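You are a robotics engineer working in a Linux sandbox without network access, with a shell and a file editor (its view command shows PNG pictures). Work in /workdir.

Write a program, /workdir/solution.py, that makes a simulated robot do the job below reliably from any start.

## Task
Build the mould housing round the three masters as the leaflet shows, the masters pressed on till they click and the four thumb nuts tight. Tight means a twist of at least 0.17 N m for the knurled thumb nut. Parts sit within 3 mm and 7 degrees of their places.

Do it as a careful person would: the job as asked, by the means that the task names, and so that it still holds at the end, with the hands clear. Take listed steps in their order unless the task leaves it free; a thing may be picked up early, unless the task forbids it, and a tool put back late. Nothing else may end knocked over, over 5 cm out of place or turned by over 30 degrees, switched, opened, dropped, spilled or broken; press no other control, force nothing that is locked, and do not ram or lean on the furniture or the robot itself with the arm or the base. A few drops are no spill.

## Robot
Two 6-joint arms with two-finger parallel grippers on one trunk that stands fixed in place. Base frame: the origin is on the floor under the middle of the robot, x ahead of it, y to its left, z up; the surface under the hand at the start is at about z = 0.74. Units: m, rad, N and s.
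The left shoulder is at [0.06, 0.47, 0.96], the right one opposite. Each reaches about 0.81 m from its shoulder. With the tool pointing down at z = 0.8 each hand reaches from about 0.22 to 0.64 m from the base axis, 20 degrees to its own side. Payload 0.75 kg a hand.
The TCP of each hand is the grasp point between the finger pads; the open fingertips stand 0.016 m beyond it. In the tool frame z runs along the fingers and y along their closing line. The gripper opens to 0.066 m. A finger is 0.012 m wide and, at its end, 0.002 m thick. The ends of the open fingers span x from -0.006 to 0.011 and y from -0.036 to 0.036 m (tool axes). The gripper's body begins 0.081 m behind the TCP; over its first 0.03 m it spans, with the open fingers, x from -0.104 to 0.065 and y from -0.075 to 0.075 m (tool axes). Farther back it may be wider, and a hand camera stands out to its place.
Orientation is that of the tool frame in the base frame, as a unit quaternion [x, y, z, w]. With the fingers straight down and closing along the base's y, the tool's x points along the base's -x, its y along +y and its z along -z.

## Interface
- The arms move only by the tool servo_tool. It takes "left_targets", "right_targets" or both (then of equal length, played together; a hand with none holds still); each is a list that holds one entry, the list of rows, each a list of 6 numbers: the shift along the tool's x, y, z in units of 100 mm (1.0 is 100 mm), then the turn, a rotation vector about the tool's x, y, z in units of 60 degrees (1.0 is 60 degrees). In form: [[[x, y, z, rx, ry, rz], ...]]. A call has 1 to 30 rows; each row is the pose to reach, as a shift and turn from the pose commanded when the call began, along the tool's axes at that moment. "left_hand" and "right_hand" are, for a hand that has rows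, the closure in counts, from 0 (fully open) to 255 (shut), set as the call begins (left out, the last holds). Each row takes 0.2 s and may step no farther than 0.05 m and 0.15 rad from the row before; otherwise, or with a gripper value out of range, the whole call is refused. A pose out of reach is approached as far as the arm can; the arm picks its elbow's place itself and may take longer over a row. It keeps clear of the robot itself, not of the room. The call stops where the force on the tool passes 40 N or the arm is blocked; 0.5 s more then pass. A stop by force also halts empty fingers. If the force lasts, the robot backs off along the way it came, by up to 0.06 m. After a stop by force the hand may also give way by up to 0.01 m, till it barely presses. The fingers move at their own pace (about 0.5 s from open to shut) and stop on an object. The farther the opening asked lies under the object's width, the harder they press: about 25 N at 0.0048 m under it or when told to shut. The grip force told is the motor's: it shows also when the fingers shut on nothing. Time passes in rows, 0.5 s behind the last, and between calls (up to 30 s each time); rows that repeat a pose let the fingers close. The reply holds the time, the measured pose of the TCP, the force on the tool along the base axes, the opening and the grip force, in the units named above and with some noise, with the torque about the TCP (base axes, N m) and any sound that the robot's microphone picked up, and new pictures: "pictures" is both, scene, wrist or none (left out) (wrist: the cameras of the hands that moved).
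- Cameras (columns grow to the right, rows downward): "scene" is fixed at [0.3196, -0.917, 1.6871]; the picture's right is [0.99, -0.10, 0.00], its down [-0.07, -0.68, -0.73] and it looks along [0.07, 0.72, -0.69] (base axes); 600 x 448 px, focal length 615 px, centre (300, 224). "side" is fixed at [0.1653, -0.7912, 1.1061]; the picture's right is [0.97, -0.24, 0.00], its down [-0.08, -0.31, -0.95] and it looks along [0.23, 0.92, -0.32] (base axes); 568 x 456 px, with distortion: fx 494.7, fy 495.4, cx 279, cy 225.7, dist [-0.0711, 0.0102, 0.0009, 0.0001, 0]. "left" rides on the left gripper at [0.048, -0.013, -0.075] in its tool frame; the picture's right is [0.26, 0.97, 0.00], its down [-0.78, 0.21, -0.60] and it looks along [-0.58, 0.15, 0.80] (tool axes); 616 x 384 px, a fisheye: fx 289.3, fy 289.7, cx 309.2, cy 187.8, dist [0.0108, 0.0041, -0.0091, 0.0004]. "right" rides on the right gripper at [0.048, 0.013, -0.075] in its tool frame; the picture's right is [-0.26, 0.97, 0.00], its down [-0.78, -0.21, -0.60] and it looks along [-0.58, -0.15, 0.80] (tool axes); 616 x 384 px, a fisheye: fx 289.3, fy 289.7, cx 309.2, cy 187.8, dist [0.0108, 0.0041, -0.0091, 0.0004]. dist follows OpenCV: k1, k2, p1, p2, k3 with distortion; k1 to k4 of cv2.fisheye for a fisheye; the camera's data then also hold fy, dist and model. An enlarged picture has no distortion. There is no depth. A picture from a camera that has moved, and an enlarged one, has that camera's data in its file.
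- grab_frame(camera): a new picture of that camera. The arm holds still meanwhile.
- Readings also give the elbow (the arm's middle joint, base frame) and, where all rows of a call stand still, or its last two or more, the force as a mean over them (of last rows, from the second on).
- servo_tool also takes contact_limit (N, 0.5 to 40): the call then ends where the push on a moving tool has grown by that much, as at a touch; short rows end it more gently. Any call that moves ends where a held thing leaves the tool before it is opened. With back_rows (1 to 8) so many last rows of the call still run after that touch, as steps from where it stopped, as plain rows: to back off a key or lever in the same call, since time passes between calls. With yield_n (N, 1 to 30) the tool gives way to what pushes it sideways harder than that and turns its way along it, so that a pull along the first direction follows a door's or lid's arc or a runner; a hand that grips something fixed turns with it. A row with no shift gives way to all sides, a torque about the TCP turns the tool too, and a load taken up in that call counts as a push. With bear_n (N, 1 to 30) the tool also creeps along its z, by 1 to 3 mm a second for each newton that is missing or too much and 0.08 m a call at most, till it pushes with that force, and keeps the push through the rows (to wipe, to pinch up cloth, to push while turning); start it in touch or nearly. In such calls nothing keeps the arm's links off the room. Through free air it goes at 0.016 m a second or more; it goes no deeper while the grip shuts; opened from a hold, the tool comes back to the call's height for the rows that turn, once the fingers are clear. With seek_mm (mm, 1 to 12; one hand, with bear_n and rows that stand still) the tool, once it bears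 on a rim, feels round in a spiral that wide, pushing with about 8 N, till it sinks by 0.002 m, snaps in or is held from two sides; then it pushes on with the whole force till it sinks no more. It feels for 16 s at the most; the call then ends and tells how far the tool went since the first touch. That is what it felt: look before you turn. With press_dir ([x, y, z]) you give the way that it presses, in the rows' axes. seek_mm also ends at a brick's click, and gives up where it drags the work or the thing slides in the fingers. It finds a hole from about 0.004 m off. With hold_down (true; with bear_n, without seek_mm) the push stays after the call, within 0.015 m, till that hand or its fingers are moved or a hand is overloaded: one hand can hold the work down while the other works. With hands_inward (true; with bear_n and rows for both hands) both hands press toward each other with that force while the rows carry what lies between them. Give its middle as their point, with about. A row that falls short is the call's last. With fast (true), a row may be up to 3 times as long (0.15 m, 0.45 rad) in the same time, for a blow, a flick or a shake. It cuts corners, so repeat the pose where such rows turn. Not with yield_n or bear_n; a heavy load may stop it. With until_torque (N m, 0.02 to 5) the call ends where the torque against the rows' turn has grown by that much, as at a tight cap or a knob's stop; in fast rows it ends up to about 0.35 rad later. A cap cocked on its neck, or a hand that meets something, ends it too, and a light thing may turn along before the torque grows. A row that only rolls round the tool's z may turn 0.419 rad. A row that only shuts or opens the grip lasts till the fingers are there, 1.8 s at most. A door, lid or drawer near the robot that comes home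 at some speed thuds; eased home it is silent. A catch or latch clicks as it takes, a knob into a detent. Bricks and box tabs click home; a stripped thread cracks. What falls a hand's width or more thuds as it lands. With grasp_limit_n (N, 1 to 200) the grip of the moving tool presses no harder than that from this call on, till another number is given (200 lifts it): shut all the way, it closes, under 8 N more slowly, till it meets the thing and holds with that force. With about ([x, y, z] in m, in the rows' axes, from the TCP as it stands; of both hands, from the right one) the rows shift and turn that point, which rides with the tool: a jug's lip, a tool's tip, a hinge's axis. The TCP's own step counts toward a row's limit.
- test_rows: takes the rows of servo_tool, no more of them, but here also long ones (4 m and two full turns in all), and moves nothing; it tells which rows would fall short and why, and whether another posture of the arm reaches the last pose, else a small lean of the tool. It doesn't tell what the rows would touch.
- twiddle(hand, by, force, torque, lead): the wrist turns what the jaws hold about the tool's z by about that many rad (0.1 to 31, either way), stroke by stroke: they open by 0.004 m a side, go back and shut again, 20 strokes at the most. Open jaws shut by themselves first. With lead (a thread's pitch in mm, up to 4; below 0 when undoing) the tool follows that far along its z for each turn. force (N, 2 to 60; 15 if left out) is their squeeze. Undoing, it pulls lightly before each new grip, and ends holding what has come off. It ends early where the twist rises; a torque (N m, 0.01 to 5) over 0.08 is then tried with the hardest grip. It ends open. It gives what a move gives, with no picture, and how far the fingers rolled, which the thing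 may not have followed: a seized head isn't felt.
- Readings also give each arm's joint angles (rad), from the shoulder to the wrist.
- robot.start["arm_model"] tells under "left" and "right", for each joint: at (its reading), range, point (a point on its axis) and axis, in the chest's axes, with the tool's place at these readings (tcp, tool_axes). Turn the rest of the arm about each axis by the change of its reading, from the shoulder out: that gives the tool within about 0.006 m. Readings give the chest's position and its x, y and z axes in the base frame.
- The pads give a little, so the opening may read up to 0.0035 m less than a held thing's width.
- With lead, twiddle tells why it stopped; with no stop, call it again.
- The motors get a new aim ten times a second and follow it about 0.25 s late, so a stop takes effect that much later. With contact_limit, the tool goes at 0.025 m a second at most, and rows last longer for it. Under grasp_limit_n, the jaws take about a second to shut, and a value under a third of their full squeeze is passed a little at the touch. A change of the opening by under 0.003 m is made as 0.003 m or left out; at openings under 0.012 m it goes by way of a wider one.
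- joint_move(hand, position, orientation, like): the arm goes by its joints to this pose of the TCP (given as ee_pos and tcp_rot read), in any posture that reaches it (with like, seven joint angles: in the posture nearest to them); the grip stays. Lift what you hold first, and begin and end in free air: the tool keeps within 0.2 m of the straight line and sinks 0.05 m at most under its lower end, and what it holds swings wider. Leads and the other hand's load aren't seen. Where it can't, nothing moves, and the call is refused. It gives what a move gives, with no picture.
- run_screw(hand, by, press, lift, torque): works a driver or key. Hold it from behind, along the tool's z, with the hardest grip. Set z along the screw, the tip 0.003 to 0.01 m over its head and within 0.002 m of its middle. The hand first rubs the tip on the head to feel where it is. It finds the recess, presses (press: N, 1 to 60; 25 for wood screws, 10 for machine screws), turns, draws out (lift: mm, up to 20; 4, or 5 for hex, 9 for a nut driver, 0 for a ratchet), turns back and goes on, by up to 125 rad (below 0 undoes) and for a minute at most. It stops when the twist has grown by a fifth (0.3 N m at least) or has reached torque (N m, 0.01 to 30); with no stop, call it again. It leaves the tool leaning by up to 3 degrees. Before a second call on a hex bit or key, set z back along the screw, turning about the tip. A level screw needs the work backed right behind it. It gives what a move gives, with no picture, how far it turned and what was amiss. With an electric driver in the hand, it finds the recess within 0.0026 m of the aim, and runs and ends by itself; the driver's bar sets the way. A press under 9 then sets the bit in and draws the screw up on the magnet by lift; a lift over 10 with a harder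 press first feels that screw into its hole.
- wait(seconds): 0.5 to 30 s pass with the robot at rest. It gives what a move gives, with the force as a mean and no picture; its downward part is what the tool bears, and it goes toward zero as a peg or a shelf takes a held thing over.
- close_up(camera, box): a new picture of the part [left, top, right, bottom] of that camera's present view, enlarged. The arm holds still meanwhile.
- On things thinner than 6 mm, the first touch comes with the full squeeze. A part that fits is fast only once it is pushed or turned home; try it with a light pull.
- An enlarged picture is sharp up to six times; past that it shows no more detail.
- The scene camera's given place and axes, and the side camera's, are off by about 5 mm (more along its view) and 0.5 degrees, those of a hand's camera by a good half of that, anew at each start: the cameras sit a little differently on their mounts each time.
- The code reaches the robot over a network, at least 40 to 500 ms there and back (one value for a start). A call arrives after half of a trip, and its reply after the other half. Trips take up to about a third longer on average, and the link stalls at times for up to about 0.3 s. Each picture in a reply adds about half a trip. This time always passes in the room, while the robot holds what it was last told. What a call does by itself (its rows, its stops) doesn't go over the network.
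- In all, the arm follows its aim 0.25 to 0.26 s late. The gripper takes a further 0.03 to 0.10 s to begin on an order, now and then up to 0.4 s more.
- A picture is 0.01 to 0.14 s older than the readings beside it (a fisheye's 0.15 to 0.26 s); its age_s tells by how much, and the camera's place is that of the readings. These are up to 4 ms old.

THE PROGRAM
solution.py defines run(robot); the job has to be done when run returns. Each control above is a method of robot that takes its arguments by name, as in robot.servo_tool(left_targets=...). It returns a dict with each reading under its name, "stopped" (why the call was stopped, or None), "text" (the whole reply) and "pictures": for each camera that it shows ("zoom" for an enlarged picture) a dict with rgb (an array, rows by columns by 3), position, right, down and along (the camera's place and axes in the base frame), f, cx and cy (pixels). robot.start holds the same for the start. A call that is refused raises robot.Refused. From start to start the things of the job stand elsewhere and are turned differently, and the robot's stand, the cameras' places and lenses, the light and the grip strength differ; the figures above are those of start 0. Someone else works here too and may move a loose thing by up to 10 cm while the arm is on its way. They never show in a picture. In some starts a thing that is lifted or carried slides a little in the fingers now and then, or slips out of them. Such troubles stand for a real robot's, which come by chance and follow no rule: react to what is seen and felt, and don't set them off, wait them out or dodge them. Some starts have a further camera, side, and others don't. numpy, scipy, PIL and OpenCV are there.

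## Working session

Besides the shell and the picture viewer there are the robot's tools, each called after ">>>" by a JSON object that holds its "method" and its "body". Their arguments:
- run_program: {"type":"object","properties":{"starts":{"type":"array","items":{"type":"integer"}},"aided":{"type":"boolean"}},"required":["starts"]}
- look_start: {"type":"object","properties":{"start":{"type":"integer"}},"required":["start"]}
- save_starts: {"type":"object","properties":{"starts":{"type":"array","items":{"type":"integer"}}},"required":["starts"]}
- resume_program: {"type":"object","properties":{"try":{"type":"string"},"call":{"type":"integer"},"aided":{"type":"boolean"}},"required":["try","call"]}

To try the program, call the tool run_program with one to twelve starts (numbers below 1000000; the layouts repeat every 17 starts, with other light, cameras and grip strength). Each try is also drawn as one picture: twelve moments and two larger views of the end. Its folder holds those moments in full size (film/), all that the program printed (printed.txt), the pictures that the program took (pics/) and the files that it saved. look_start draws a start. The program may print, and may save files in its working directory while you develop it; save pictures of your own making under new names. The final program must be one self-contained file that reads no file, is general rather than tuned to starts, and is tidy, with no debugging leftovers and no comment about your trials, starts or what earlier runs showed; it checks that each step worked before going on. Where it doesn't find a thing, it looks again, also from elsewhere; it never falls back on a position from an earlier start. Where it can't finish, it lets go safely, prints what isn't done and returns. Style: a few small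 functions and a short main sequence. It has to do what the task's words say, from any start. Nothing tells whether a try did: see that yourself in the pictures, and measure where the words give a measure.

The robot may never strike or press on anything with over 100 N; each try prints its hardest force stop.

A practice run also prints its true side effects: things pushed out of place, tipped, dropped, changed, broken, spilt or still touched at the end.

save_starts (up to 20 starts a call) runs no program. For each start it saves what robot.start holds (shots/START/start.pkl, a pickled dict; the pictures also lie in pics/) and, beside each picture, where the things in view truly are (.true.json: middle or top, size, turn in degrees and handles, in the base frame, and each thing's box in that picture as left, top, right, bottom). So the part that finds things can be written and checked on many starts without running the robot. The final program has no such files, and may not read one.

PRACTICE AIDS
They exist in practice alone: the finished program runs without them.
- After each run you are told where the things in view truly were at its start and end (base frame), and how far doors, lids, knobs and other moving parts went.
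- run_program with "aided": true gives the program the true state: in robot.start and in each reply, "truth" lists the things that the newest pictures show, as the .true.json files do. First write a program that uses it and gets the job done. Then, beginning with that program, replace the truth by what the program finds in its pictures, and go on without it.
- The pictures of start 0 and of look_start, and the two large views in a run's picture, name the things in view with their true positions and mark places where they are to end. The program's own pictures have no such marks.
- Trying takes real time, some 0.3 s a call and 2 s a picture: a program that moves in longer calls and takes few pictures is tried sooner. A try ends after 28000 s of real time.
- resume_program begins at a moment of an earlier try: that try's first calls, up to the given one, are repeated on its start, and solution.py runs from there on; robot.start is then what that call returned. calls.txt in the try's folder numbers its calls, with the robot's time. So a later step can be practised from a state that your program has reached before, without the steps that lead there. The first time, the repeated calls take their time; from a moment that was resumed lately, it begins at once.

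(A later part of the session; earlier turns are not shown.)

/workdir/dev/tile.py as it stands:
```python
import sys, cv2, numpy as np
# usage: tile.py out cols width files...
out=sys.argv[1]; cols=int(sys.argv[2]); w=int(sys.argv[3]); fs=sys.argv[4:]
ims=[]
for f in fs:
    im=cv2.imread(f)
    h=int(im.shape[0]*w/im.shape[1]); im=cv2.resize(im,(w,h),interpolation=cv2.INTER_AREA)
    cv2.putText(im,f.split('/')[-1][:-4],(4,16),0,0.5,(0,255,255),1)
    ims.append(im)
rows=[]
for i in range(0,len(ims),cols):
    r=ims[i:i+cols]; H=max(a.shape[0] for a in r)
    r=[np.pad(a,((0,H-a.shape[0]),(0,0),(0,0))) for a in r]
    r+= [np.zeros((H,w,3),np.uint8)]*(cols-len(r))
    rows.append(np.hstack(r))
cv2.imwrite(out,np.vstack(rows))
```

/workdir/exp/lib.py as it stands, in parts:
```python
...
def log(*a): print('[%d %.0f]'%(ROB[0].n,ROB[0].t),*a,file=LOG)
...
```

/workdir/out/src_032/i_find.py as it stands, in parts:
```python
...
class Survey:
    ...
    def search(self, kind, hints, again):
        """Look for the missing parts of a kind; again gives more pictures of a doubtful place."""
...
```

```bash
cd /workdir; for s in 46 48 56 67; do echo "##### $s"; grep -n -B14 "no clear way" runs/032_start$s/log.txt | cut -c1-200 | head -48; done
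```

```text
##### 46
145-[736 964]    64 long wall held fit [  78.3 -226.3   43.8    1.5 -179.8] sup 0.63 134 change [-0.1 -0.3  0.   0.8  0.6  0.1]
146-[736 964]    seat right lean 31 [-44.1  -0.4  22. ]
147-[738 968]    65 long wall held fit [ -49.     3.3   85.     1.9 -179.8] sup 0.61 137 change [ 0.  -0.  -0.4  1.5 -0.5  0.1]
148-[739 968]    66 plate [-4.2  0.5 -0.   0.  -0.2] sup 0.69 67
149-[751 980]     gate h 48.5 stray 0.26 load 1.2 w 2.9
150-[774 1001]     end h 22.4 stray 2.78 load 6.9 w 2.9
151-[787 1012]    67 long wall held fit [ -49.    -0.3   84.4   13.2 -179.8] sup 0.53 121 change [ -0.1  -0.4   1.1 -13.4   0.5   0.5]
152-[788 1012]    68 plate [-5.   0.  -0.   0.  -0.1] sup 0.61 55
153-[798 1023]     gate h 36.3 stray 2.81 load -1.1 w 2.9
154-[808 1032]     end h 23.1 stray 3.61 load 1.8 w 2.9
155-[814 1038]    69 long wall held fit [-54.2  -6.5  86.1  10.  179.9] sup 0.54 108 change [ -0.1  -0.    0.6 -10.3   0.1   0. ]
156-[815 1038]    70 plate [-5.   0.  -0.   0.  -0.1] sup 0.00 0
157-[826 1050]     gate h 40.3 stray 2.86 load 0.3 w 2.9
158-[834 1057]     end h 25.0 stray 4.20 load 9.3 w 2.9
159:[840 1063] TROUBLE route:1066 < travel:1071 < bring:1712 < insert:1781 < carry:2059 < seat:2074 < fill:2091 < persist:2137 no clear way for the right arm
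##### 48
172-[946 1158]    79 long wall held fit [-131.9  -95.2  162.7   93.3   89.9] sup 0.60 111 change [-0.1  0.4 -0.2  1.5  0.2 -0.3]
173-[946 1158]    seat left lean 17 [46.3 -0.5 22. ]
174-[949 1167]    80 long wall held fit [44.1 -0.3 84.7  0.1 -0.3] sup 0.56 111 change [-0.1 -0.5 -1.  -0.4 -0.1 -0. ]
175-[950 1167]    81 plate [ 0.3  1.1  0.   0.  -0.1] sup 0.92 137
176-[955 1173]     gate h 46.0 stray 0.15 load 0.5 w 2.8
177-[970 1187]     end h 21.9 stray 3.33 load 10.1 w 2.9
178-[979 1195]    82 long wall held fit [45.7  3.  83.9 12.  -0.7] sup 0.54 104 change [ -0.1  -0.    0.4 -12.5  -0.6  -0.6]
179-[980 1195]    83 plate [ 0.7  0.9  0.   0.  -0.2] sup 0.93 136
180-[984 1200]     gate h 46.1 stray 0.45 load 0.7 w 2.8
181-[1004 1220]     end h 22.8 stray 0.37 load 3.8 w 2.8
182-[1012 1227]    84 long wall held fit [45.4 -1.3 85.  10.9 -0.4] sup 0.48 99 change [ -0.1  -0.    0.6 -11.3   0.5   0.3]
183-[1013 1227]    85 plate [ 0.6  0.5  0.   0.  -0.3] sup 0.92 136
184-[1021 1236]     gate h 35.4 stray 1.37 load -1.0 w 2.8
185-[1030 1244]     end h 24.0 stray 1.91 load 0.4 w 2.8
186:[1035 1249] TROUBLE route:1066 < travel:1071 < bring:1712 < insert:1781 < carry:2059 < seat:2074 < fill:2091 < persist:2137 no clear way for the left arm
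--
194-[1104 1364]    90 long wall held fit [-134.2  249.8   46.3    2.2  -59.2] sup 0.75 111 change [-0.1 -0.4 -0.1  1.6 -0.7  0.3]
195-[1104 1364]    seat left lean 16 [46.3 -0.5 22. ]
196-[1106 1368]    91 long wall held fit [45.6 -2.4 85.   0.6 -0.1] sup 0.57 111 change [-0.2 -0.3 -1.3  0.3 -0.1  0. ]
197-[1107 1368]    92 plate [ 0.6  0.3  0.   0.  -0.2] sup 0.93 136
198-[1113 1375]     gate h 46.3 stray 0.38 load 2.4 w 2.8
199-[1126 1387]     end h 19.0 stray 3.78 load 11.4 w 2.9
200-[1139 1399]    93 long wall held fit [48.4  1.7 85.8 12.9 -1.3] sup 0.54 103 change [ -0.2  -0.    1.2 -13.5   0.4  -1. ]
201-[1140 1399]    94 plate [ 1.  -0.   0.   0.  -0.3] sup 0.92 138
202-[1146 1406]     gate h 46.9 stray 0.47 load 1.7 w 2.8
203-[1163 1422]     end h 20.7 stray 1.25 load -0.3 w 2.8
204-[1171 1430]    95 long wall held fit [48.3 -1.3 84.1 12.4 -0.6] sup 0.45 100 change [  0.1  -0.1   0.8 -12.6  -0.4  -0.2]
205-[1172 1430]    96 plate [ 0.6 -0.1  0.   0.  -0.5] sup 0.93 141
206-[1181 1440]     gate h 42.2 stray 1.31 load 0.2 w 2.8
207-[1191 1450]     end h 21.4 stray 1.97 load -1.3 w 2.9
208:[1197 1455] TROUBLE route:1066 < travel:1071 < bring:1712 < insert:1781 < carry:2059 < seat:2074 < fill:2091 < persist:2137 no clear way for the left arm
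--
216-[1264 1564]    101 long wall held fit [-141.   232.6   46.7    2.   179.7] sup 0.76 111 change [-0.3 -0.1  0.3  2.2 -0.2 -0.3]
217-[1264 1564]    seat left lean 17 [46.3 -0.5 22. ]
218-[1267 1572]    102 long wall held fit [45.  -3.8 83.1  0.9 -0.9] sup 0.56 111 change [-0.3 -0.6 -1.4  0.5  0.1 -0. ]
219-[1268 1572]    103 plate [ 0.8 -0.5  0.   0.  -0.5] sup 0.94 132
220-[1278 1583]     gate h 46.8 stray 0.30 load 1.7 w 2.8
221-[1289 1593]     end h 43.3 stray 2.35 load 3.3 w 2.8
222-[1295 1598]    104 long wall held fit [48.2  0.6 83.8  3.3 -0.4] sup 0.57 119 change [-0.1  0.1 -1.   2.9 -0.  -0. ]
223-[1296 1598]    105 plate [ 1.2 -0.5  0.1  0.  -0.5] sup 0.93 140
224-[1307 1610]     gate h 48.8 stray 0.27 load -1.4 w 2.8
225-[1329 1630]     end h 19.0 stray 2.70 load 7.4 w 2.9
226-[1343 1643]    106 long wall held fit [46.1 -0.6 84.2 11.7 -1.4] sup 0.53 104 change [ -0.1   0.    1.1 -11.9  -0.5  -0.6]
227-[1344 1643]    107 plate [ 1.3 -0.8  0.1  0.  -0.5] sup 0.89 133
228-[1357 1657]     gate h 42.1 stray 0.64 load 0.0 w 2.8
229-[1367 1666]     end h 20.2 stray 4.53 load 8.4 w 2.8
230:[1377 1676] TROUBLE route:1066 < travel:1071 < bring:1712 < insert:1781 < carry:2059 < seat:2074 < fill:2091 < persist:2137 no clear way for the left arm
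##### 56
148-[917 1152]    59 short wall held fit [ -31.4 -224.2   45.5    0.6 -179.3] sup 0.71 133 change [ 0.3 -0.2 -0.4  0.2  0.4  0.1]
149-[917 1152]    pass right lean 75 [340.   0. 930.]
150-[920 1160]    60 short wall held fit [-132.1  -37.4  161.6   91.4  -90.1] sup 0.64 135 change [-0.  -0.8 -2.   1.8 -0.6 -0. ]
151-[923 1167]    61 short wall  fit [-132.2  -35.9  161.9   89.8  -89.6] sup 0.57 175 change [-0.1  0.2 -1.5 -1.7  0.5  0.3]
152-[935 1184]    62 short wall held fit [-132.4  -37.4  162.9   89.8   90.1] sup 0.59 71 change [-0.3  0.7 -0.7 -0.4  0.1 -0.4]
153-[935 1184]    seat left lean 14 [ 0.7 74.3 22. ]
154-[937 1189]    63 short wall held fit [ 2.5 81.9 84.6  2.1 90.1] sup 0.38 72 change [ 0.1  0.2 -1.4  1.8  0.1 -0.1]
155-[938 1189]    64 plate [-1.4  1.6  0.   0.  -0. ] sup 0.95 48
156-[952 1202]     gate h 48.3 stray 0.82 load -0.2 w 2.9
157-[961 1209]     end h 44.9 stray 0.86 load 1.4 w 2.9
158-[966 1213]    65 short wall held fit [-2.7 76.4 86.2  1.  89.2] sup 0.40 72 change [-0.1 -0.2  0.6 -1.2  1.  -0.1]
159-[967 1213]    66 plate [-1.1  1.6  0.   0.  -0.1] sup 0.83 107
160-[972 1218]     gate h 48.0 stray 0.22 load 0.2 w 2.9
161-[978 1223]     end h 46.1 stray 1.26 load 0.2 w 2.9
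162:[980 1225] TROUBLE route:1066 < travel:1071 < bring:1712 < insert:1781 < carry:2059 < seat:2074 < fill:2091 < persist:2137 no clear way for the left arm
##### 67
118-[616 902]    47 post  fit [-46.7  75.5  21.1   0.1 -89.3] sup 0.68 363 change [0.5 0.7 0.1 0.1 0.  0.2]
119-[616 902] === slot 7 long wall
120-[616 902]  plan long wall [  25. -225.   10.    0.    0.]  cost 10.5 right angle 30 w 4 cpu 73
121-[619 921]    48 long wall  fit [  24.4 -225.4    9.8    0.3    0. ] sup 0.61 192 change [-0.3 -0.4 -0.2  0.1 -0.3 -0.1]
122-[635 939]    49 long wall held fit [  23.9 -226.5   40.9    0.8 -180. ] sup 0.63 126 change [ 0.   0.  -0.7  0.9  0.5 -0.1]
123-[635 939]    pass right lean 74 [340.   0. 930.]
124-[638 948]    50 long wall held fit [-231.5  -92.2  163.6  103.8  -90.5] sup 0.53 126 change [ 0.2 -0.  -0.3 -0.7 -0.5  0.1]
125-[640 952]    51 long wall  fit [-230.9  -93.2  164.9  103.7  -90.1] sup 0.48 227 change [ 0.6  1.5  0.7 -0.1  0.4 -0.2]
126-[651 971]    52 long wall held fit [-231.3  -95.1  163.9   76.    89.9] sup 0.48 152 change [-0.1  0.2 -1.1 -0.3  0.4  0.2]
127-[651 971]    seat left lean 38 [45.9 -0.6 22. ]
128-[654 979]    53 long wall held fit [44.8  4.1 82.9  5.7 -0.4] sup 0.48 170 change [ 0.1  0.4 -1.9  5.4 -0.2 -0.4]
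129-[655 979]    54 plate [-1.9  1.6  0.   0.   0.1] sup 0.91 133
130-[668 994]     gate h 47.2 stray 1.64 load 0.0 w 3.0
131-[690 1018]     end h 3.4 stray 1.46 load 1.3 w 3.0
132:[698 1026] TROUBLE route:1066 < travel:1071 < bring:1712 < insert:1781 < carry:2059 < seat:2074 < fill:2091 < persist:2137 no clear way for the left arm
```

```bash
cd /workdir; sed -n 140,172p runs/032_start48/log.txt | cut -c1-170; awk -F'[][]' '$2>=950 && $2<=1005' runs/032_start48/steps.txt | cut -c1-110; python3 dev/tile.py out/t.jpg 3 520 runs/032_start48/s080.jpg runs/032_start48/s081.jpg runs/032_start48/s082.jpg runs/032_start48/s083.jpg runs/032_start48/s084.jpg runs/032_start48/s085.jpg
```

```text
[767 937]    62 post held fit [  45.5   79.3   93.8    0.8 -180. ] sup 0.74 291 change [ 0.1  0.1 -3.4  0.3 -0.6  0.1]
[768 937]    63 plate [-0.2  1.5  0.   0.   0. ] sup 0.95 77
[774 944]     gate h 62.9 stray 0.38 load 0.1 w 23.2
[799 968]     end h -0.3 stray 0.94 load 6.3 w 23.2
[806 974]    64 post  fit [  46.    76.3   20.8    0.2 -179.9] sup 0.72 307 change [-1.2  0.3 -0.3 -0.1  0.1  0. ]
[806 974] === slot 5 post
[806 974]  plan post [ 96. 108.  12.   0.  19.]  cost 1.1 left angle 15 w 24 cpu 52
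[809 985]    65 post  fit [ 96.  108.2  11.1   0.2  18. ] sup 0.79 159 change [ 0.2  0.4 -0.7 -0.1  0.  -0.7]
[823 999]    66 post held fit [ 96.9 108.9  46.6   0.2 107.8] sup 0.76 194 change [ 1.1  0.2  0.1  0.   0.1 -0.2]
[823 999]    seat left lean 14 [-45. -75.  21.]
[825 1003]    67 post held fit [-48.7 -73.8  98.6   1.3  89.6] sup 0.86 180 change [ 0.   0.4  0.3  1.2 -0.1 -0.3]
[826 1003]    68 plate [ 0.1  0.8  0.   0.  -0. ] sup 0.94 60
[833 1010]     gate h 63.3 stray 0.47 load 1.3 w 23.3
[852 1028]     end h -0.3 stray 0.74 load 1.9 w 23.3
[859 1035]    69 post  fit [-43.9 -75.3  20.8   0.3  90.4] sup 0.84 163 change [-1.1 -1.  -0.3 -0.2  0.2  0.4]
[859 1035] === slot 6 post
[859 1035]  plan post [-137.  388.  -11.   90.   74.]  cost 4.2 left angle 40 w 24 cpu 53
[861 1040]    70 post  fit [-137.9  387.2  -11.1   89.9   73.5] sup 0.70 376 change [ 0.   0.3 -1.1  0.2 -0.1  0.3]
[873 1052]    71 post held fit [-136.8  386.7   24.    90.  -105.2] sup 0.84 199 change [ 0.1  0.5  0.3  1.1 -0.1 -0.2]
[873 1052]    seat left lean 40 [-45.  75.  21.]
[875 1057]    72 post held fit [-46.   74.8 100.8   0.5  89.6] sup 0.89 199 change [-0.1  0.1 -0.6  0.  -0.2 -0.1]
[876 1057]    73 plate [0.  0.6 0.  0.  0. ] sup 0.92 36
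[887 1068]     gate h 60.3 stray 2.23 load 1.3 w 23.2
[906 1086]     end h -1.2 stray 0.20 load 0.8 w 23.2
[913 1093]    74 post  fit [-43.9  75.5  20.4   0.5  90.5] sup 0.86 198 change [-0.1 -1.1 -0.6 -0.3 -0.4  0.4]
[913 1093] === slot 7 long wall
[913 1093]  plan long wall [  25. -226.   10.    0.   -0.]  cost 5.8 right angle 15 w 4 cpu 63
[916 1111]    75 long wall  fit [  22.9 -226.4    9.5    0.7   -0. ] sup 0.63 199 change [-2.3 -0.4 -0.5  0.7 -0.1  0.1]
[931 1126]    76 long wall held fit [  22.5 -227.5   42.7    0.4  179.8] sup 0.66 102 change [-0.2  0.  -0.5  0.4  0.3 -0.3]
[931 1126]    pass right lean 75 [340.   0. 930.]
[934 1134]    77 long wall held fit [-131.8  -93.3  162.7   89.5  -90.9] sup 0.59 102 change [ 0.1 -0.   0.3  0.2 -0.6  0.1]
[937 1142]    78 long wall  fit [-132.4  -93.9  162.4   88.3  -90.2] sup 0.67 274 change [-0.5 -0.3  0.6 -1.2  0.7  0. ]
[946 1158]    79 long wall held fit [-131.9  -95.2  162.7   93.3   89.9] sup 0.60 111 change [-0.1  0.4 -0.2  1.5  0.2 -0.3]
[952] l dz -2.0 h 52.1 miss [-2.4 -0.5] rot [ 0.3 -0.  -0.3] load 1.6 w 2.8
[953] l dz -2.0 h 50.6 miss [ 1.1 -1.1] rot [ 0.2 -0.7 -0.1] load 1.5 w 2.8
[954] l dz -2.0 h 46.1 miss [-1.3  0.6] rot [ 0.6 -0.  -0.2] load 1.0 w 2.8
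[955] l dz 0.0 h 46.0 miss [0.  0.1] rot [ 0.4 -0.3 -0. ] load 0.5 w 2.8
[956] l dz -1.5 h 45.8 miss [0.1 0.3] rot [ 0.5 -0.3 -0. ] load 1.6 w 2.8
[957] l dz -1.5 h 45.7 miss [0.6 0. ] rot [ 0.4 -0.4 -0. ] load 3.3 w 2.8
[958] l dz -1.5 h 44.8 miss [ 0.5 -0.3] rot [ 0.3 -0.5  0. ] load 2.9 w 2.8
[959] l dz -1.5 h 44.6 miss [ 0.5 -0.3] rot [ 0.3 -0.5  0. ] load 2.1 w 2.8
[960] l dz -1.5 h 43.3 miss [ 1.  -0.7] rot [-0.2 -0.1  0.5] load 5.5 w 2.8
[961] l dz -1.5 h 41.4 miss [ 1.1 -0.4] rot [-0.3 -0.1  0.5] load 5.5 w 2.9
[962] l dz -7.0 h 40.5 miss [ 1.4 -0.3] rot [-0.2 -0.2  0.4] load 9.0 w 2.8
[963] l dz -7.0 h 35.2 miss [ 2. -1.] rot [-0.5 -0.3  0.4] load 9.0 w 3.0
[964] l dz -7.0 h 27.8 miss [2.4 0.7] rot [-0.4 -0.4  0.7] load 9.5 w 2.9
[965] l dz -7.0 h 21.7 miss [2.5 2. ] rot [-0.2 -0.1  0.5] load 12.2 w 2.9
[966] l dz -7.0 h 21.6 miss [2.8 1.8] rot [-0.2 -0.2  0.5] load 18.6 w 2.9
[967] l dz 9.0 h 21.7 miss [2.9 1.7] rot [-0.2 -0.2  0.5] load 12.1 w 2.9
[968] l dz -2.5 h 21.8 miss [2.8 1.4] rot [-0.5 -0.2  0.2] load 11.4 w 2.9
[969] l dz -2.5 h 21.7 miss [3.  1.2] rot [-0.6 -0.3  0.1] load 14.4 w 2.9
[970] l dz 7.0 h 21.9 miss [2.8 1.1] rot [-0.7 -0.2  0.3] load 10.1 w 2.9
[971] l dz 8.0 h 21.8 miss [0.8 1.9] rot [-0.5  0.3  0.2] load 4.3 w 2.8
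[972] l dz 8.0 h 21.2 miss [-4.4  3. ] rot [ 0.2  1.1 -0.4] load -0.4 w 2.8
[973] l dz 8.0 h 25.3 miss [-5.   2.8] rot [ 0.4  1.4 -0.5] load -0.4 w 2.8
[974] l dz 8.0 h 26.6 miss [-4.7  2.3] rot [ 0.3  1.4 -0.3] load 0.5 w 2.8
[975] l dz 8.0 h 36.0 miss [-2.1  1.7] rot [0.1 0.8 0. ] load 0.2 w 2.8
[976] l dz 8.0 h 46.1 miss [0.4 1.1] rot [-0.3  0.1  0. ] load -0.6 w 2.8
[977] l dz 8.0 h 51.9 miss [-1.2  1.5] rot [-0.   0.3  0. ] load -0.4 w 2.8
[982] l dz -2.0 h 51.6 miss [-1.2  0.7] rot [0.5 0.2 0. ] load -0.2 w 2.8
[983] l dz -2.0 h 49.4 miss [ 0.9 -1.6] rot [ 0.  -0.3  0.1] load 1.5 w 2.8
[984] l dz -1.9 h 46.1 miss [-0.1  0.2] rot [ 0.4 -0.2  0.2] load 0.7 w 2.8
[985] l dz -1.5 h 46.1 miss [-0.2  0.3] rot [ 0.4 -0.1  0.2] load 1.0 w 2.8
[986] l dz -1.5 h 46.1 miss [ 1.  -0.7] rot [ 0.3 -0.4  0.1] load 1.4 w 2.8
[987] l dz -1.5 h 41.8 miss [ 0.3 -0.2] rot [ 0.3 -0.2  0.1] load 1.7 w 2.8
[988] l dz -1.2 h 41.3 miss [ 0.3 -0.1] rot [ 0.3 -0.2  0.1] load 1.7 w 2.8
[989] l dz -7.0 h 36.8 miss [0.1 0.5] rot [ 0.3 -0.4  0.2] load 1.0 w 2.8
[990] l dz -7.0 h 36.6 miss [ 1.5 -0.7] rot [-0.2 -0.6  0.2] load 6.0 w 2.8
[991] l dz 9.0 h 36.5 miss [-0.3  0.5] rot [ 0.2 -0.2  0.1] load -0.3 w 2.8
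[992] l dz -2.5 h 36.5 miss [-0.4  0.7] rot [ 0.3 -0.   0.1] load 1.9 w 2.8
[993] l dz -2.5 h 35.6 miss [ 1.9 -0.1] rot [-0.1 -0.5  0.2] load 7.0 w 2.9
[994] l dz -2.5 h 33.0 miss [2.  0.8] rot [-0.2 -0.3  0.2] load 6.3 w 2.8
[995] l dz -2.5 h 31.2 miss [2.3 1.3] rot [-0.2 -0.3  0.2] load 5.6 w 2.8
[996] l dz -2.5 h 30.2 miss [2.3 0.8] rot [-0.3 -0.4  0. ] load 2.1 w 2.8
[997] l dz -2.5 h 29.7 miss [2.8 0.6] rot [-0.4 -0.4  0.1] load 6.3 w 2.8
[998] l dz -2.5 h 26.7 miss [3.1 0.6] rot [-0.5 -0.5  0.1] load 8.4 w 2.8
[999] l dz -2.5 h 26.5 miss [3.1 0.3] rot [-0.7 -0.5  0. ] load 6.4 w 2.8
[1000] l dz -2.5 h 22.7 miss [2.1 0.1] rot [-0.9 -0.3  0. ] load 9.5 w 2.8
[1001] l dz -2.5 h 22.6 miss [ 2. -0.] rot [-1.  -0.5  0.1] load 10.0 w 2.8
[1002] l dz -2.5 h 22.7 miss [ 2.  -0.1] rot [-1.  -0.5  0.1] load 7.8 w 2.8
[1003] l dz -2.5 h 22.6 miss [2.2 0.1] rot [-0.8 -0.2  0. ] load 10.3 w 2.8
[1004] l dz 9.5 h 22.8 miss [-0.   0.4] rot [-0.6  0.3 -0. ] load 3.8 w 2.8
[1005] l dz 8.0 h 23.1 miss [-1.4  2. ] rot [-0.3  0.6  0.2] load -0.5 w 2.8
```

View /workdir/out/t.jpg

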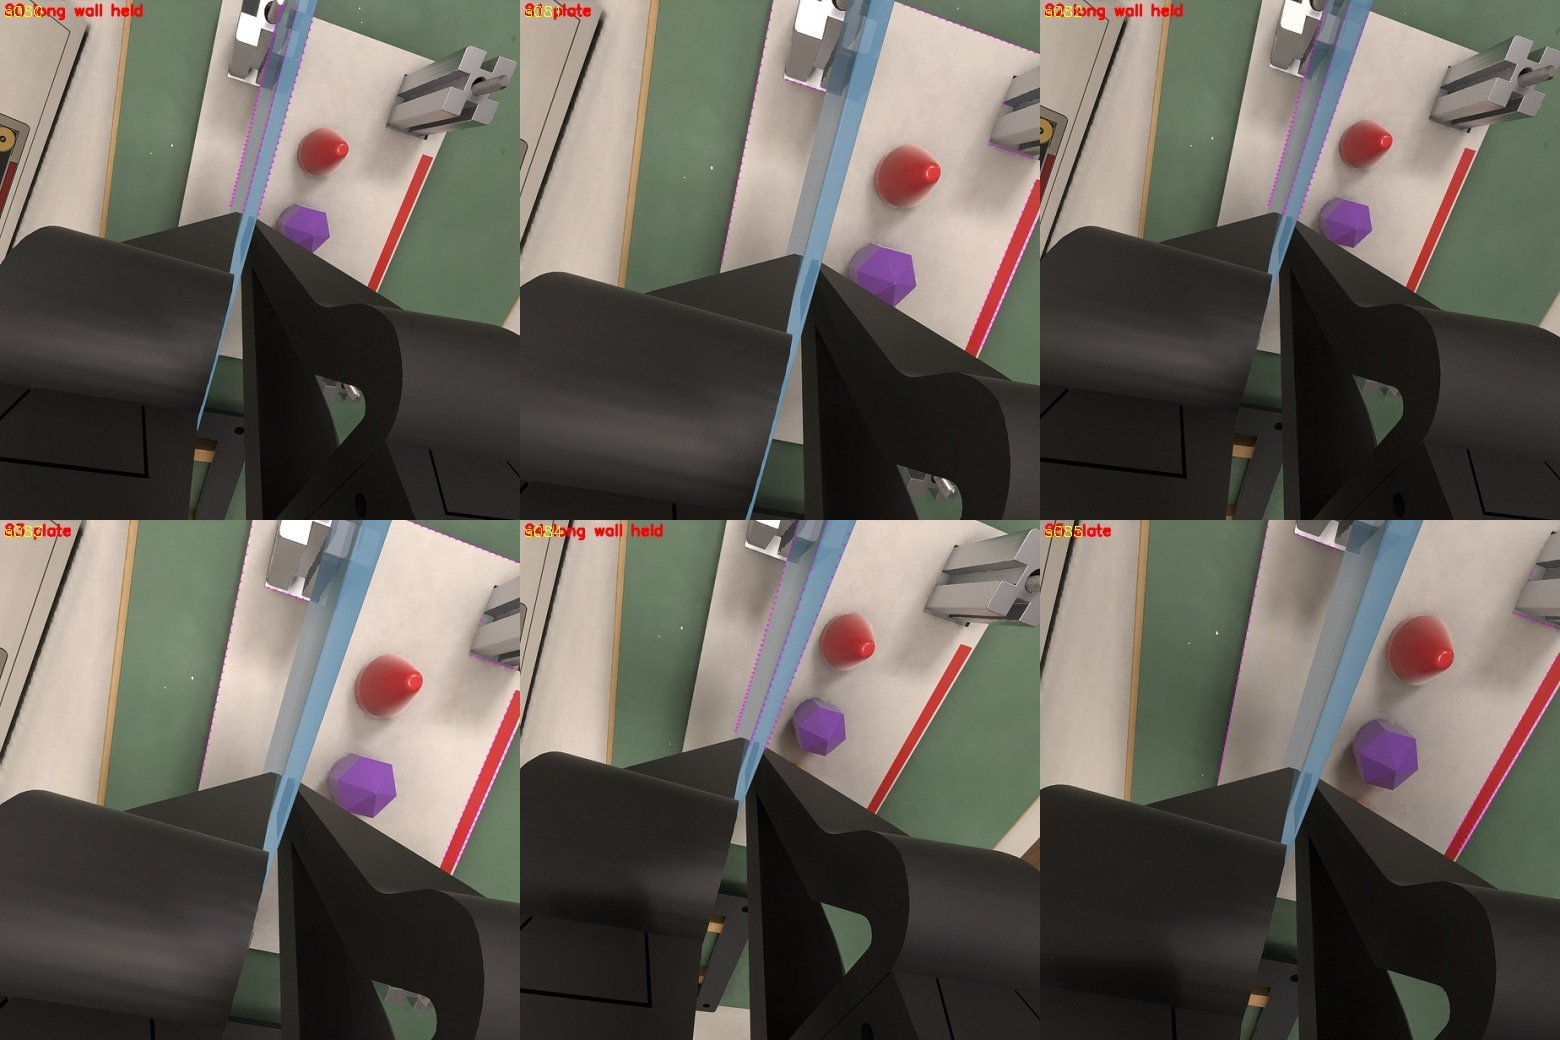

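```bash
cd /workdir; cat src/bb_kit.py
```

```text
# ---------------------------------------------------------------- the kit, in millimetres

STUDS = np.array([[-45, 75], [-45, -75], [45, 75], [45, -75]])
STUD_TOP, POCKET_DEPTH, BOARD_DEPTH, TABLE_DEPTH = 57.3, 3, 12, 23
PEG_PITCH, PEG_TOP = 40, 6.2
FINGERTIP, PINCH = np.array([3.75, 0, 15.5]) * MM, np.array([3.75, 0, 14.5]) * MM


def plate_shape():
    edges = [mark(ring(oblong(67.5, 97.5, 5), 0), 1, "white", 3 * MM),
             mark(ring(oblong(3.25, 54.75), 0, (-62.5, 0)), 1, "red", 3 * MM)]
    bodies = [prism(oblong(67.5, 97.5), -BOARD_DEPTH, 0)]
    for at in STUDS:
        edges.append(mark(ring(oblong(12.88, 12.88), 0, at), 1, "any", 3 * MM))
        stud = [(2.5, 0), (2.5, STUD_TOP - 6), (2.5, STUD_TOP - 1.5), (1.3, STUD_TOP)]
        edges += [loft(lathe(part, 20, at), step=step * MM, foot=False) for part, step in ((stud[:2], 3), (stud[1:], 0.5))]
        bodies.append(lathe(stud[::2], 8, at))
    for y in (-PEG_PITCH, 0, PEG_PITCH):
        peg = [(3, 0), (3, PEG_TOP - 1), (2, PEG_TOP)]
        edges.append(loft(lathe(peg, 20, (0, y))))
        bodies.append(lathe(peg[:2], 8, (0, y)))
    return Shape(edges, bodies)


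def master_shape(tone, *pieces):
    """A master from pieces, each a profile and its number of sides, with the hole in its foot."""
    hole = mark(ring(circle(3.5, 24), pieces[0][0][0][1]), -1)
    return Shape([loft(lathe(profile, sides), tone) for profile, sides in pieces] + [hole],
                 [lathe(profile, min(sides, 18)) for profile, sides in pieces])


def post_shape():
    side = np.r_[[[11.88, -2.9], [5.95, -2.9], [5.95, 2.9], [11.88, 2.9]], oblong(11.88, 11.88, 1.3)[:6]]
    outline = np.concatenate([side @ np.linalg.matrix_power([[0, 1], [-1, 0]], k) for k in range(4)])
    bores = [mark(ring(circle(3.5, 24), 23.9 * end), end) for end in (1, -1)]
    corners = [prism(oblong(4.49, 4.49), -23.9, 23.9, at) for at in oblong(7.39, 7.39)]
    return Shape([loft(prism(outline, -23.9, 23.9))] + bores, [prism(oblong(5.95, 5.95), -23.9, 23.9)] + corners)


def wall_shape(half_length):
    slab = prism(oblong(2, half_length), -22, 22)
    return Shape([loft(slab, "blue")], [slab])


def frame_shape():
    edges = [loft(prism(oblong(57, 87, 4), -3, 3), "any", 3 * MM)]
    for face in (1, -1):
        edges.append(mark(ring(oblong(33.2, 63.2, 2.5), 3 * face), face, "any", 3 * MM))
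        edges += [mark(ring(circle(3.9, 24), 3 * face, at), face) for at in STUDS]
    bars = [prism(oblong(12, 87), -3, 3, (x, 0)) for x in (45, -45)]
    return Shape(edges, bars + [prism(oblong(57, 12), -3, 3, (0, y)) for y in (75, -75)])


def nut_shape():
    disc, collar = lathe([(12.3, -2.5), (12.3, 6.5)]), lathe([(6, -6.5), (6, -2.5)])
    bores = [mark(ring(circle(2.73, 24), 6.5 * end), end) for end in (1, -1)]
    return Shape([loft(disc, "brass"), loft(collar, "brass")] + bores, [disc[:, ::2], collar[:, ::3]])


def finger_rings(half_opening, side):
    """Cross-sections of a finger in the tool's axes, from its root to its tip."""
    sections = [(-76, -22, 22, 5, 29), (-58, -30, 30, 6, 29), (-25, -15.6, 17, 3.55, 18), (15.5, -1.2, 8.7, -0.35, 1.5)]
    rings = []
    for z, left, right, inner, outer in sections:
        outline = np.array([[right, outer], [left, outer], [left, inner], [right, inner]]) + (0, half_opening)
        rings.append(ring((outline * (1, side))[::side], z))
    return np.array(rings)


def block(x, y, z):
    return np.array(list(itertools.product(x, y, z))) * MM


@functools.cache
def finger_shape(half_opening):
    fingers = [finger_rings(half_opening, side) for side in (1, -1)]
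    return Shape([loft(rings[2:], "black", foot=False) for rings in fingers],
                 [rings[k:k + 2] for rings in fingers for k in (2, 1, 0)])


def palm_shape():
    """The fingers' rail, both camera housings and the wrist."""
    rail = np.r_[block((-23, 23), (-77, 77), (-73, -112)), block((-40, 30), (-30, 30), (-85, -112))]
    cube = np.r_[block((20, 66), (-26, 26), (-86,)), block((52,), (-26, 26), (-98, -73))]
    box = np.r_[block((-122, -40), (-23, 23), (-110, -141)), block((-106,), (-23, 23), (-93,))]
    return Shape([], [rail, cube, box, block((-40, 40), (-40, 40), (-110, -240))])


PLATE, PALM = plate_shape(), palm_shape()


def grasps(width, points, angles, spin=0, roll=0, risk=0):
    """Tool poses that pinch a part at these points across its y (turned by spin and roll), leaned by these angles."""
    turned = rot_z(spin * DEG) @ rot_x(roll * DEG)
    return [(pose(np.array(point) * MM) @ turned @ rot_y(np.pi + side * angle * DEG) @ pose(-PINCH), width * MM, risk)
            for point in points for angle in angles for side in ((1, -1) if angle % 180 else (1,))]


class Kind:
    """A kind of part: its shape about its middle, the turns that leave it the same, how it lies and how it is held."""

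    def __init__(self, name, shape, tone, spins, flips, rests, holds, topple=0, leans=()):
        self.name, self.shape, self.tone, self.round = name, shape, tone, spins == 24
        self.spins, self.flips, self.stances, self.topple = spins, flips, rests, topple
        self.likes = (rot_z(np.arange(spins) * 2 * np.pi / spins) @ rot_y(np.arange(flips) * np.pi)[:, None]).reshape(-1, 4, 4)
        self.rests = [self.grounded(rot_y(tilt * DEG) @ rot_z(spin * DEG)) for tilt, spin in rests]
        self.grasps, self.widths, self.risks = map(np.array, zip(*holds))
        self.lies = [rot_z(np.arange(0, 360 // (flips if tilt % 180 else spins), 15) * DEG) @ rot_y(tilt * DEG) @ rot_z(spin * DEG)
                     for tilt, spin in rests + [(lean, 0) for lean in leans]]
        self.half = np.abs(shape.corners).max(0)

    def grounded(self, T):
        return shift(z=-apply(T, self.shape.corners)[:, 2].min()) @ T


def wall_kind(name, half_length, places):
    holds = grasps(4, [(0, y, 12) for y in places], (0, 15, 30, 38, 46, 54, 61, 68), 90)
    by_edges = grasps(44, [(0, y, 0) for y in (0, half_length - 12)], (65, 78, 90, 102, 115), roll=90)
    holds += [(T @ shift(z=-1.5 * MM), width, 2) for T, width, _ in by_edges]
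    return Kind(name, wall_shape(half_length), "blue", 2, 2, [(0, 0), (90, 0)], holds)


ANGLES = (0, 15, 30, 45, 60, 75, 90, 105, 120, 140)
EGG_PROFILE = [(12.2, -17), (12.2, -7), (12.94, -5), (12.94, -1), (12.5, 3), (11.1, 7), (9.84, 10), (7.8, 13),
               (5.6, 15), (3.55, 16.3), (1, 17)]
EGG = Kind("egg", master_shape("orange", (EGG_PROFILE, 36)), "orange", 24, 1, [(0, 0), (105, 0)],
           grasps(25, [(0, 0, -9)], ANGLES), 24)
CONE = Kind("cone", master_shape("red", ([(12, -18), (12, -7.7), (3.3, 17), (2.6, 18)], 36)), "red", 24, 1,
            [(0, 0), (109, 0)], grasps(24, [(0, 0, -11.5)], ANGLES), 26)
CRYSTAL = Kind("crystal", master_shape("purple", ([(11.1, -18), (11.1, -10.1)], 36), ([(13, -10.1), (13, 6.9), (0.3, 18)], 6)),
               "purple", 6, 1, [(0, 0), (90, 90)],
               grasps(22.5, [(0, 0, -5)], ANGLES[:-1]) + grasps(26, [(0, 0, -3)], ANGLES[3:], 90), 20)
POST = Kind("post", post_shape(), "any", 4, 2, [(0, 0), (90, 0)],
            grasps(24, [(0, 0, 9)], (0, 15, 30, 40, 50, 60, 75, 90)) + grasps(32.6, [(0, 0, 9)], (30, 40, 50), 45, risk=3)
            + grasps(48, [(0, 0, 0)], (0, 15, 30, 45), roll=90, risk=1), 10)
LONG_WALL, SHORT_WALL = wall_kind("long wall", 68, (-52, -32, 0, 32, 52)), wall_kind("short wall", 38, (-20, 0, 20))
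FRAME = Kind("frame", frame_shape(), "black", 2, 2, [(0, 0)],
             grasps(24, [(0, 75, -0.5)], (0, 15, 30)) + grasps(24, [(45, y, -0.5) for y in (-20, 0, 20)], (0, 15, 30), 90))
NUT = Kind("nut", nut_shape(), "brass", 24, 1, [(0, 0), (90, 0), (180, 0)],
           grasps(24.6, [(0, 0, 1)], (0, 15, 30, 40, 50, 60, 90, 130, 180)), 24, leans=(28, 55))
MASTERS, WALLS = (EGG, CRYSTAL, CONE), (LONG_WALL, SHORT_WALL)
KIT = {FRAME: 1, LONG_WALL: 2, SHORT_WALL: 2, EGG: 1, CRYSTAL: 1, CONE: 1, NUT: 4, POST: 4}
```

```bash
cd /workdir; ls runs/032_start48 | grep -v '^[so][0-9]' | head -30; grep -n "post  fit" runs/032_start48/log.txt | cut -c1-140; sed -n 231,275p runs/032_start48/log.txt | cut -c1-170
```

```text
calls.txt
film
film.png
log.txt
pics
printed.txt
solution.py
state0.pkl
state1.pkl
state10.pkl
state11.pkl
state12.pkl
state13.pkl
state14.pkl
state2.pkl
state3.pkl
state4.pkl
state5.pkl
state6.pkl
state7.pkl
state8.pkl
state9.pkl
steps.txt
survey1088.pkl
survey1248.pkl
survey1431.pkl
survey2221.pkl
survey2505.pkl
survey373.pkl
survey70.pkl
123:[659 824]    53 post  fit [-80.9 193.4  10.7   0.4  68.5] sup 0.87 156 change [-1.  -0.  -1.2 -0.2 -0.3 -2.3]
130:[708 873]    57 post  fit [ 45.8 -74.9  20.4   0.3  89.8] sup 0.91 144 change [-0.6 -1.3 -0.6 -0.2 -0.2 -0.2]
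133:[710 878]    58 post  fit [-142.3  148.5   10.8    0.4   -2.5] sup 0.67 342 change [-0.1 -0.7 -1.1 -0.1  0.4 -1.7]
144:[806 974]    64 post  fit [  46.    76.3   20.8    0.2 -179.9] sup 0.72 307 change [-1.2  0.3 -0.3 -0.1  0.1  0. ]
147:[809 985]    65 post  fit [ 96.  108.2  11.1   0.2  18. ] sup 0.79 159 change [ 0.2  0.4 -0.7 -0.1  0.  -0.7]
154:[859 1035]    69 post  fit [-43.9 -75.3  20.8   0.3  90.4] sup 0.84 163 change [-1.1 -1.  -0.3 -0.2  0.2  0.4]
157:[861 1040]    70 post  fit [-137.9  387.2  -11.1   89.9   73.5] sup 0.70 376 change [ 0.   0.3 -1.1  0.2 -0.1  0.3]
164:[913 1093]    74 post  fit [-43.9  75.5  20.4   0.5  90.5] sup 0.86 198 change [-0.1 -1.1 -0.6 -0.3 -0.4  0.4]
[1385 1686]    108 long wall held fit [-143.4  244.8   32.2   16.4 -119.8] sup 0.70 99 change [  0.4   0.    2.  -16.4  -0.1   0.3]
[1398 1700]    109 long wall  fit [-147.8  247.6   10.     0.8 -119.5] sup 0.77 264 change [-0.8 -3.  -0.  -0.8 -0.1  0.9]
[1431 1762]    110 plate [ 1.3 -1.5  0.   0.  -0.6] sup 0.62 1467
[1431 1762] STOCK 12 views; missing [] cpu 91
[1431 1762]    frame [40, 230, 3, 0, 0]; short wall [-85, -225, 10, 0, 0]; short wall [-31, -225, 10, 0, 0]; long wall [-149, 249, 10, 0, -119]; long wall [80, -226, 10, 
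[1431 1762]  plan long wall [-149.  249.   10.    0. -119.]  cost 1.8 left angle 0 w 4 cpu 91
[1433 1771]    111 long wall  fit [-149.2  248.1   10.5    0.  -119.6] sup 0.75 284 change [ 0.4  0.3  0.5 -0.1 -0.  -0.1]
[1446 1784]    112 long wall held fit [-147.2  247.7   46.3    0.  -119.7] sup 0.72 70 change [-0.1  0.4 -0.1  0.   0.  -0.1]
[1446 1784]    seat left lean 0 [46.3 -0.5 22. ]
[1448 1788]    113 long wall held fit [ 47.1  -1.2  86.    0.3 179.5] sup 0.51 70 change [-0.1 -0.   0.1 -0.1 -0.   0.1]
[1449 1788]    114 plate [ 1.4 -0.1  0.   0.  -0.5] sup 0.78 84
[1456 1796]     gate h 46.0 stray 0.47 load 0.9 w 2.8
[1462 1801]     end h 46.2 stray 2.70 load -1.9 w 2.8
[1465 1803]    115 long wall held fit [ 47.1   0.3  85.    0.4 179.7] sup 0.52 70 change [-0.1 -0.1 -0.3 -0.2  0.2  0.1]
[1466 1803]    116 plate [ 1.7  0.1  0.   0.  -0.5] sup 0.78 94
[1479 1817]     gate h 44.4 stray 1.26 load -0.9 w 2.8
[1494 1831]     end h 0.7 stray 0.31 load 1.9 w 2.8
[1502 1838]    117 long wall  fit [ 48.3  -1.1  22.    0.1 179.4] sup 0.59 259 change [-0.3  0.2 -0.1  0.  -0.1 -0.1]
[1502 1838] === slot 8 long wall
[1502 1838]  plan long wall [  80. -226.   10.    0.   -0.]  cost 3.0 right angle 30 w 4 cpu 92
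[1505 1847]    118 long wall  fit [  78.6 -227.    10.     0.3    0. ] sup 0.65 317 change [-1.9 -1.3 -0.  -0.3 -0.2  0.1]
[1520 1862]    119 long wall held fit [  78.5 -229.1   41.7    1.7 -179.8] sup 0.68 128 change [-0.1 -0.5 -0.3  0.6  0.5 -0.1]
[1520 1862]    seat right lean 31 [-43.9  -0.6  22. ]
[1522 1866]    120 long wall held fit [-47.    3.7  84.9   2.  179.9] sup 0.59 132 change [-0.1 -0.  -1.5  2.  -0.6  0.2]
[1523 1866]    121 plate [ 0.4  0.3  0.   0.  -0.7] sup 0.59 89
[1536 1879]     gate h 51.3 stray 2.28 load -0.6 w 2.8
[1562 1903]     end h 4.0 stray 3.21 load 5.8 w 2.8
[1579 1919]    122 long wall held fit [-43.8  -1.6  84.9   1.2 179.5] sup 0.61 136 change [ 0.1 -0.1 -1.2  0.9 -0.2  0.1]
[1580 1919]    123 plate [ 0.  -2.1  0.   0.  -0.3] sup 0.86 67
[1598 1937]     gate h 45.9 stray 0.56 load 0.8 w 2.8
[1618 1956]     end h 2.7 stray 2.90 load 5.3 w 2.8
[1635 1971]    124 long wall held fit [-44.4  -4.7  82.2   1.3 179.8] sup 0.58 139 change [ 0.3 -0.1 -0.6  0.7 -0.4  0. ]
[1636 1971]    125 plate [-1.4 -4.   0.   0.   0.1] sup 0.88 81
[1650 1986]     gate h 46.7 stray 0.42 load 1.8 w 2.8
[1670 2005]     end h 1.8 stray 4.07 load 8.0 w 2.8
[1678 2012]    126 long wall  fit [ -44.9   -4.5   22.2    0.3 -180. ] sup 0.50 264 change [-0.4 -0.2  0.1  0.1  0.3 -0. ]
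[1678 2012] === slot 9 short wall
[1678 2012]  plan short wall [ -85. -225.   10.    0.   -0.]  cost 3.4 left angle 38 w 4 cpu 98
[1682 2028]    127 short wall  fit [ -83.7 -227.4   10.1    0.6   -0.1] sup 0.73 186 change [ 1.4 -2.7  0.1 -0.6  0.1  0.3]
[1697 2043]    128 short wall held fit [ -83.8 -224.    39.3    0.8  179.6] sup 0.63 134 change [-0.3 -0.3  1.4 -0.3  0.1  0.1]
[1697 2043]    seat left lean 38 [ 1.2 74.8 22. ]
[1699 2048]    129 short wall held fit [ -0.5  69.7  83.9   0.5 -90. ] sup 0.65 133 change [ 0.1 -0.   0.3  0.7  0.1 -0.1]
[1700 2048]    130 plate [-1.5 -5.2  0.   0.   0.2] sup 0.95 32
[1705 2054]     gate h 47.8 stray 0.50 load 2.2 w 2.8
[1720 2068]     end h 1.1 stray 0.57 load 5.4 w 2.8
```

```bash
cd /workdir; cat > dev/ins.py <<'E'
import sys,re,glob
# per insertion: kind, arm, lean, list of (gate h, stray, end h)
for d in sorted(glob.glob('runs/%s_start*'%sys.argv[1])):
    out=[];kind=None;cur=None
    for l in open(d+'/log.txt'):
        m=re.search(r'=== slot (\d+) (.*)',l)
        if m: kind=m.group(1)
        m=re.search(r'seat (\w+) lean (\d+)',l)
        if m: cur=[kind,m.group(1)[0],m.group(2),[]]; out.append(cur)
        m=re.search(r'end h ([-\d.]+)',l)
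        if m and cur: cur[3].append('%.0f'%float(m.group(1)))
    print(d.split('start')[1],'L%d'%(int(d.split('start')[1])%17),' '.join('%s%s%s:%s'%(k,a,l,','.join(e)) for k,a,l,e in out if int(k) in eval(sys.argv[2])))
E
python3 dev/ins.py 032 "range(7,12)"; python3 dev/ins.py 030 "range(7,12)"; python3 dev/ins.py 032 "range(0,7)"
```

```text
46 L12 7l15:2 8r31:22,23,25 8r39:-0 9l38:0 10r15:-1 11l1:-0
47 L13 7r30:1 8r15:-1 9l17:2 10r15:1 11l0:0
48 L14 7l17:22,23,24 7l16:19,21,21 7l17:43,19,20 7l0:46,1 8r31:4,3,2 9l38:1 10r31:1 11l1:0
49 L15 7r30:0 8r15:-1 9l16:2 10r16:2 11l1:1
51 L0 7r30:0 8r15:-0 9l16:42,-0 10r15:-0 11l0:1
53 L2 7l14:3,1 8l0:1 9l31:-2 10l16:2 11l0:-0
54 L3 7l30:-0 8r31:1 9l16:-4 10r15:0 11l15:-0
56 L5 7r30:0 8r15:0 9l14:45,46 9l1:1 10r15:0 11l1:0
57 L6 7r30:0 8r15:-1 9l16:1 10r15:-0 11l1:-0
61 L10 7l46:10 8l15:-1 9l15:1 10l46:0 11l16:0
62 L11 7r30:1 8r14:1 9l16:0 10r15:0 11l0:0
67 L16 7l38:3 7l38:1 8l16:2 9l15:2 10l38:2 11l15:0
34 L0 7r32:-2 8r15:3,2,2 9l17:2 10r15:1 11l1:1
35 L1 7r31:-0 8r15:-0 9l15:-1 10r15:-0 11l0:0
36 L2 7l14:1 8l0:0 9l31:-1 10l15:1 11l0:1
37 L3 7l31:2 8r30:0 9l15:2 10r16:-0 11l15:0
38 L4 7l15:-0 8r31:2 9l31:-0 10r30:0 11l0:-0
40 L6 7r31:16,10,10 7r32:-2 8r15:3,2,2,1 9l16:0 10r15:-1 11l1:-1
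41 L7 7r31:-2 8r14:0 9l16:2 10r15:0 11l0:0
42 L8 7r40:-2 8r14:-1 9l16:44,-1 10r15:-1 11l0:0
43 L9 7r40:-1 8r14:0 9l16:1 10r16:-0 11l1:0
44 L10 
45 L11 7r32:-1 8r15:-1 9l17:1 10r15:-0 11l1:-0
50 L16 
46 L12 0l1:-2 1l0:0 2l14:3,-0 3l30:-1 4l1:0 5l15:-1 6l0:-1
47 L13 0r42:-2 1l15:1 2l15:-0 3r30:-0 4l16:-1 5l15:-1 6l1:-0
48 L14 0l0:3,3,3,3,3,3,3,3 0l2:-2 1l0:4,3,4,5,1 2l12:1 3l30:-1 4l1:3,-0 5l14:-0 6l40:-1
49 L15 0l1:-1 1l15:1 2l15:4,-0 3r30:-2 4l15:-0 5l16:0 6l0:-0
51 L0 0l1:-2 1l15:1 2l14:1 3r40:-0 4l15:-0 5l14:0 6l50:-1
53 L2 0l46:-3 1l15:0 2l16:-1 3l30:-1 4l0:-0 5l16:-1 6l1:-1
54 L3 0l15:-1 1l15:0 2l29:-0 3l40:-0 4l40:-1 5l50:-0 6l47:-1
56 L5 0l14:-2 1l15:0 2l15:4,4,-0 3r40:-1 4l16:-1 5l15:-0 6l40:-1
57 L6 0l1:-3 1l15:-0 2l13:-0 3r30:-0 4l15:-2 5l15:-2 6l50:-1
61 L10 0l15:-2 1l15:0 2l30:-0 3l40:-0 4l30:-1 5l30:-2 6l50:-1
62 L11 0l16:-1 1l15:0 2l16:0 3r30:-1 4l15:-0 5l50:-1 6l50:-1
67 L16 0l14:-2 1l14:0 2l28:0 3l40:1 4l15:-1 5l30:-1 6l40: 6l40:0
```

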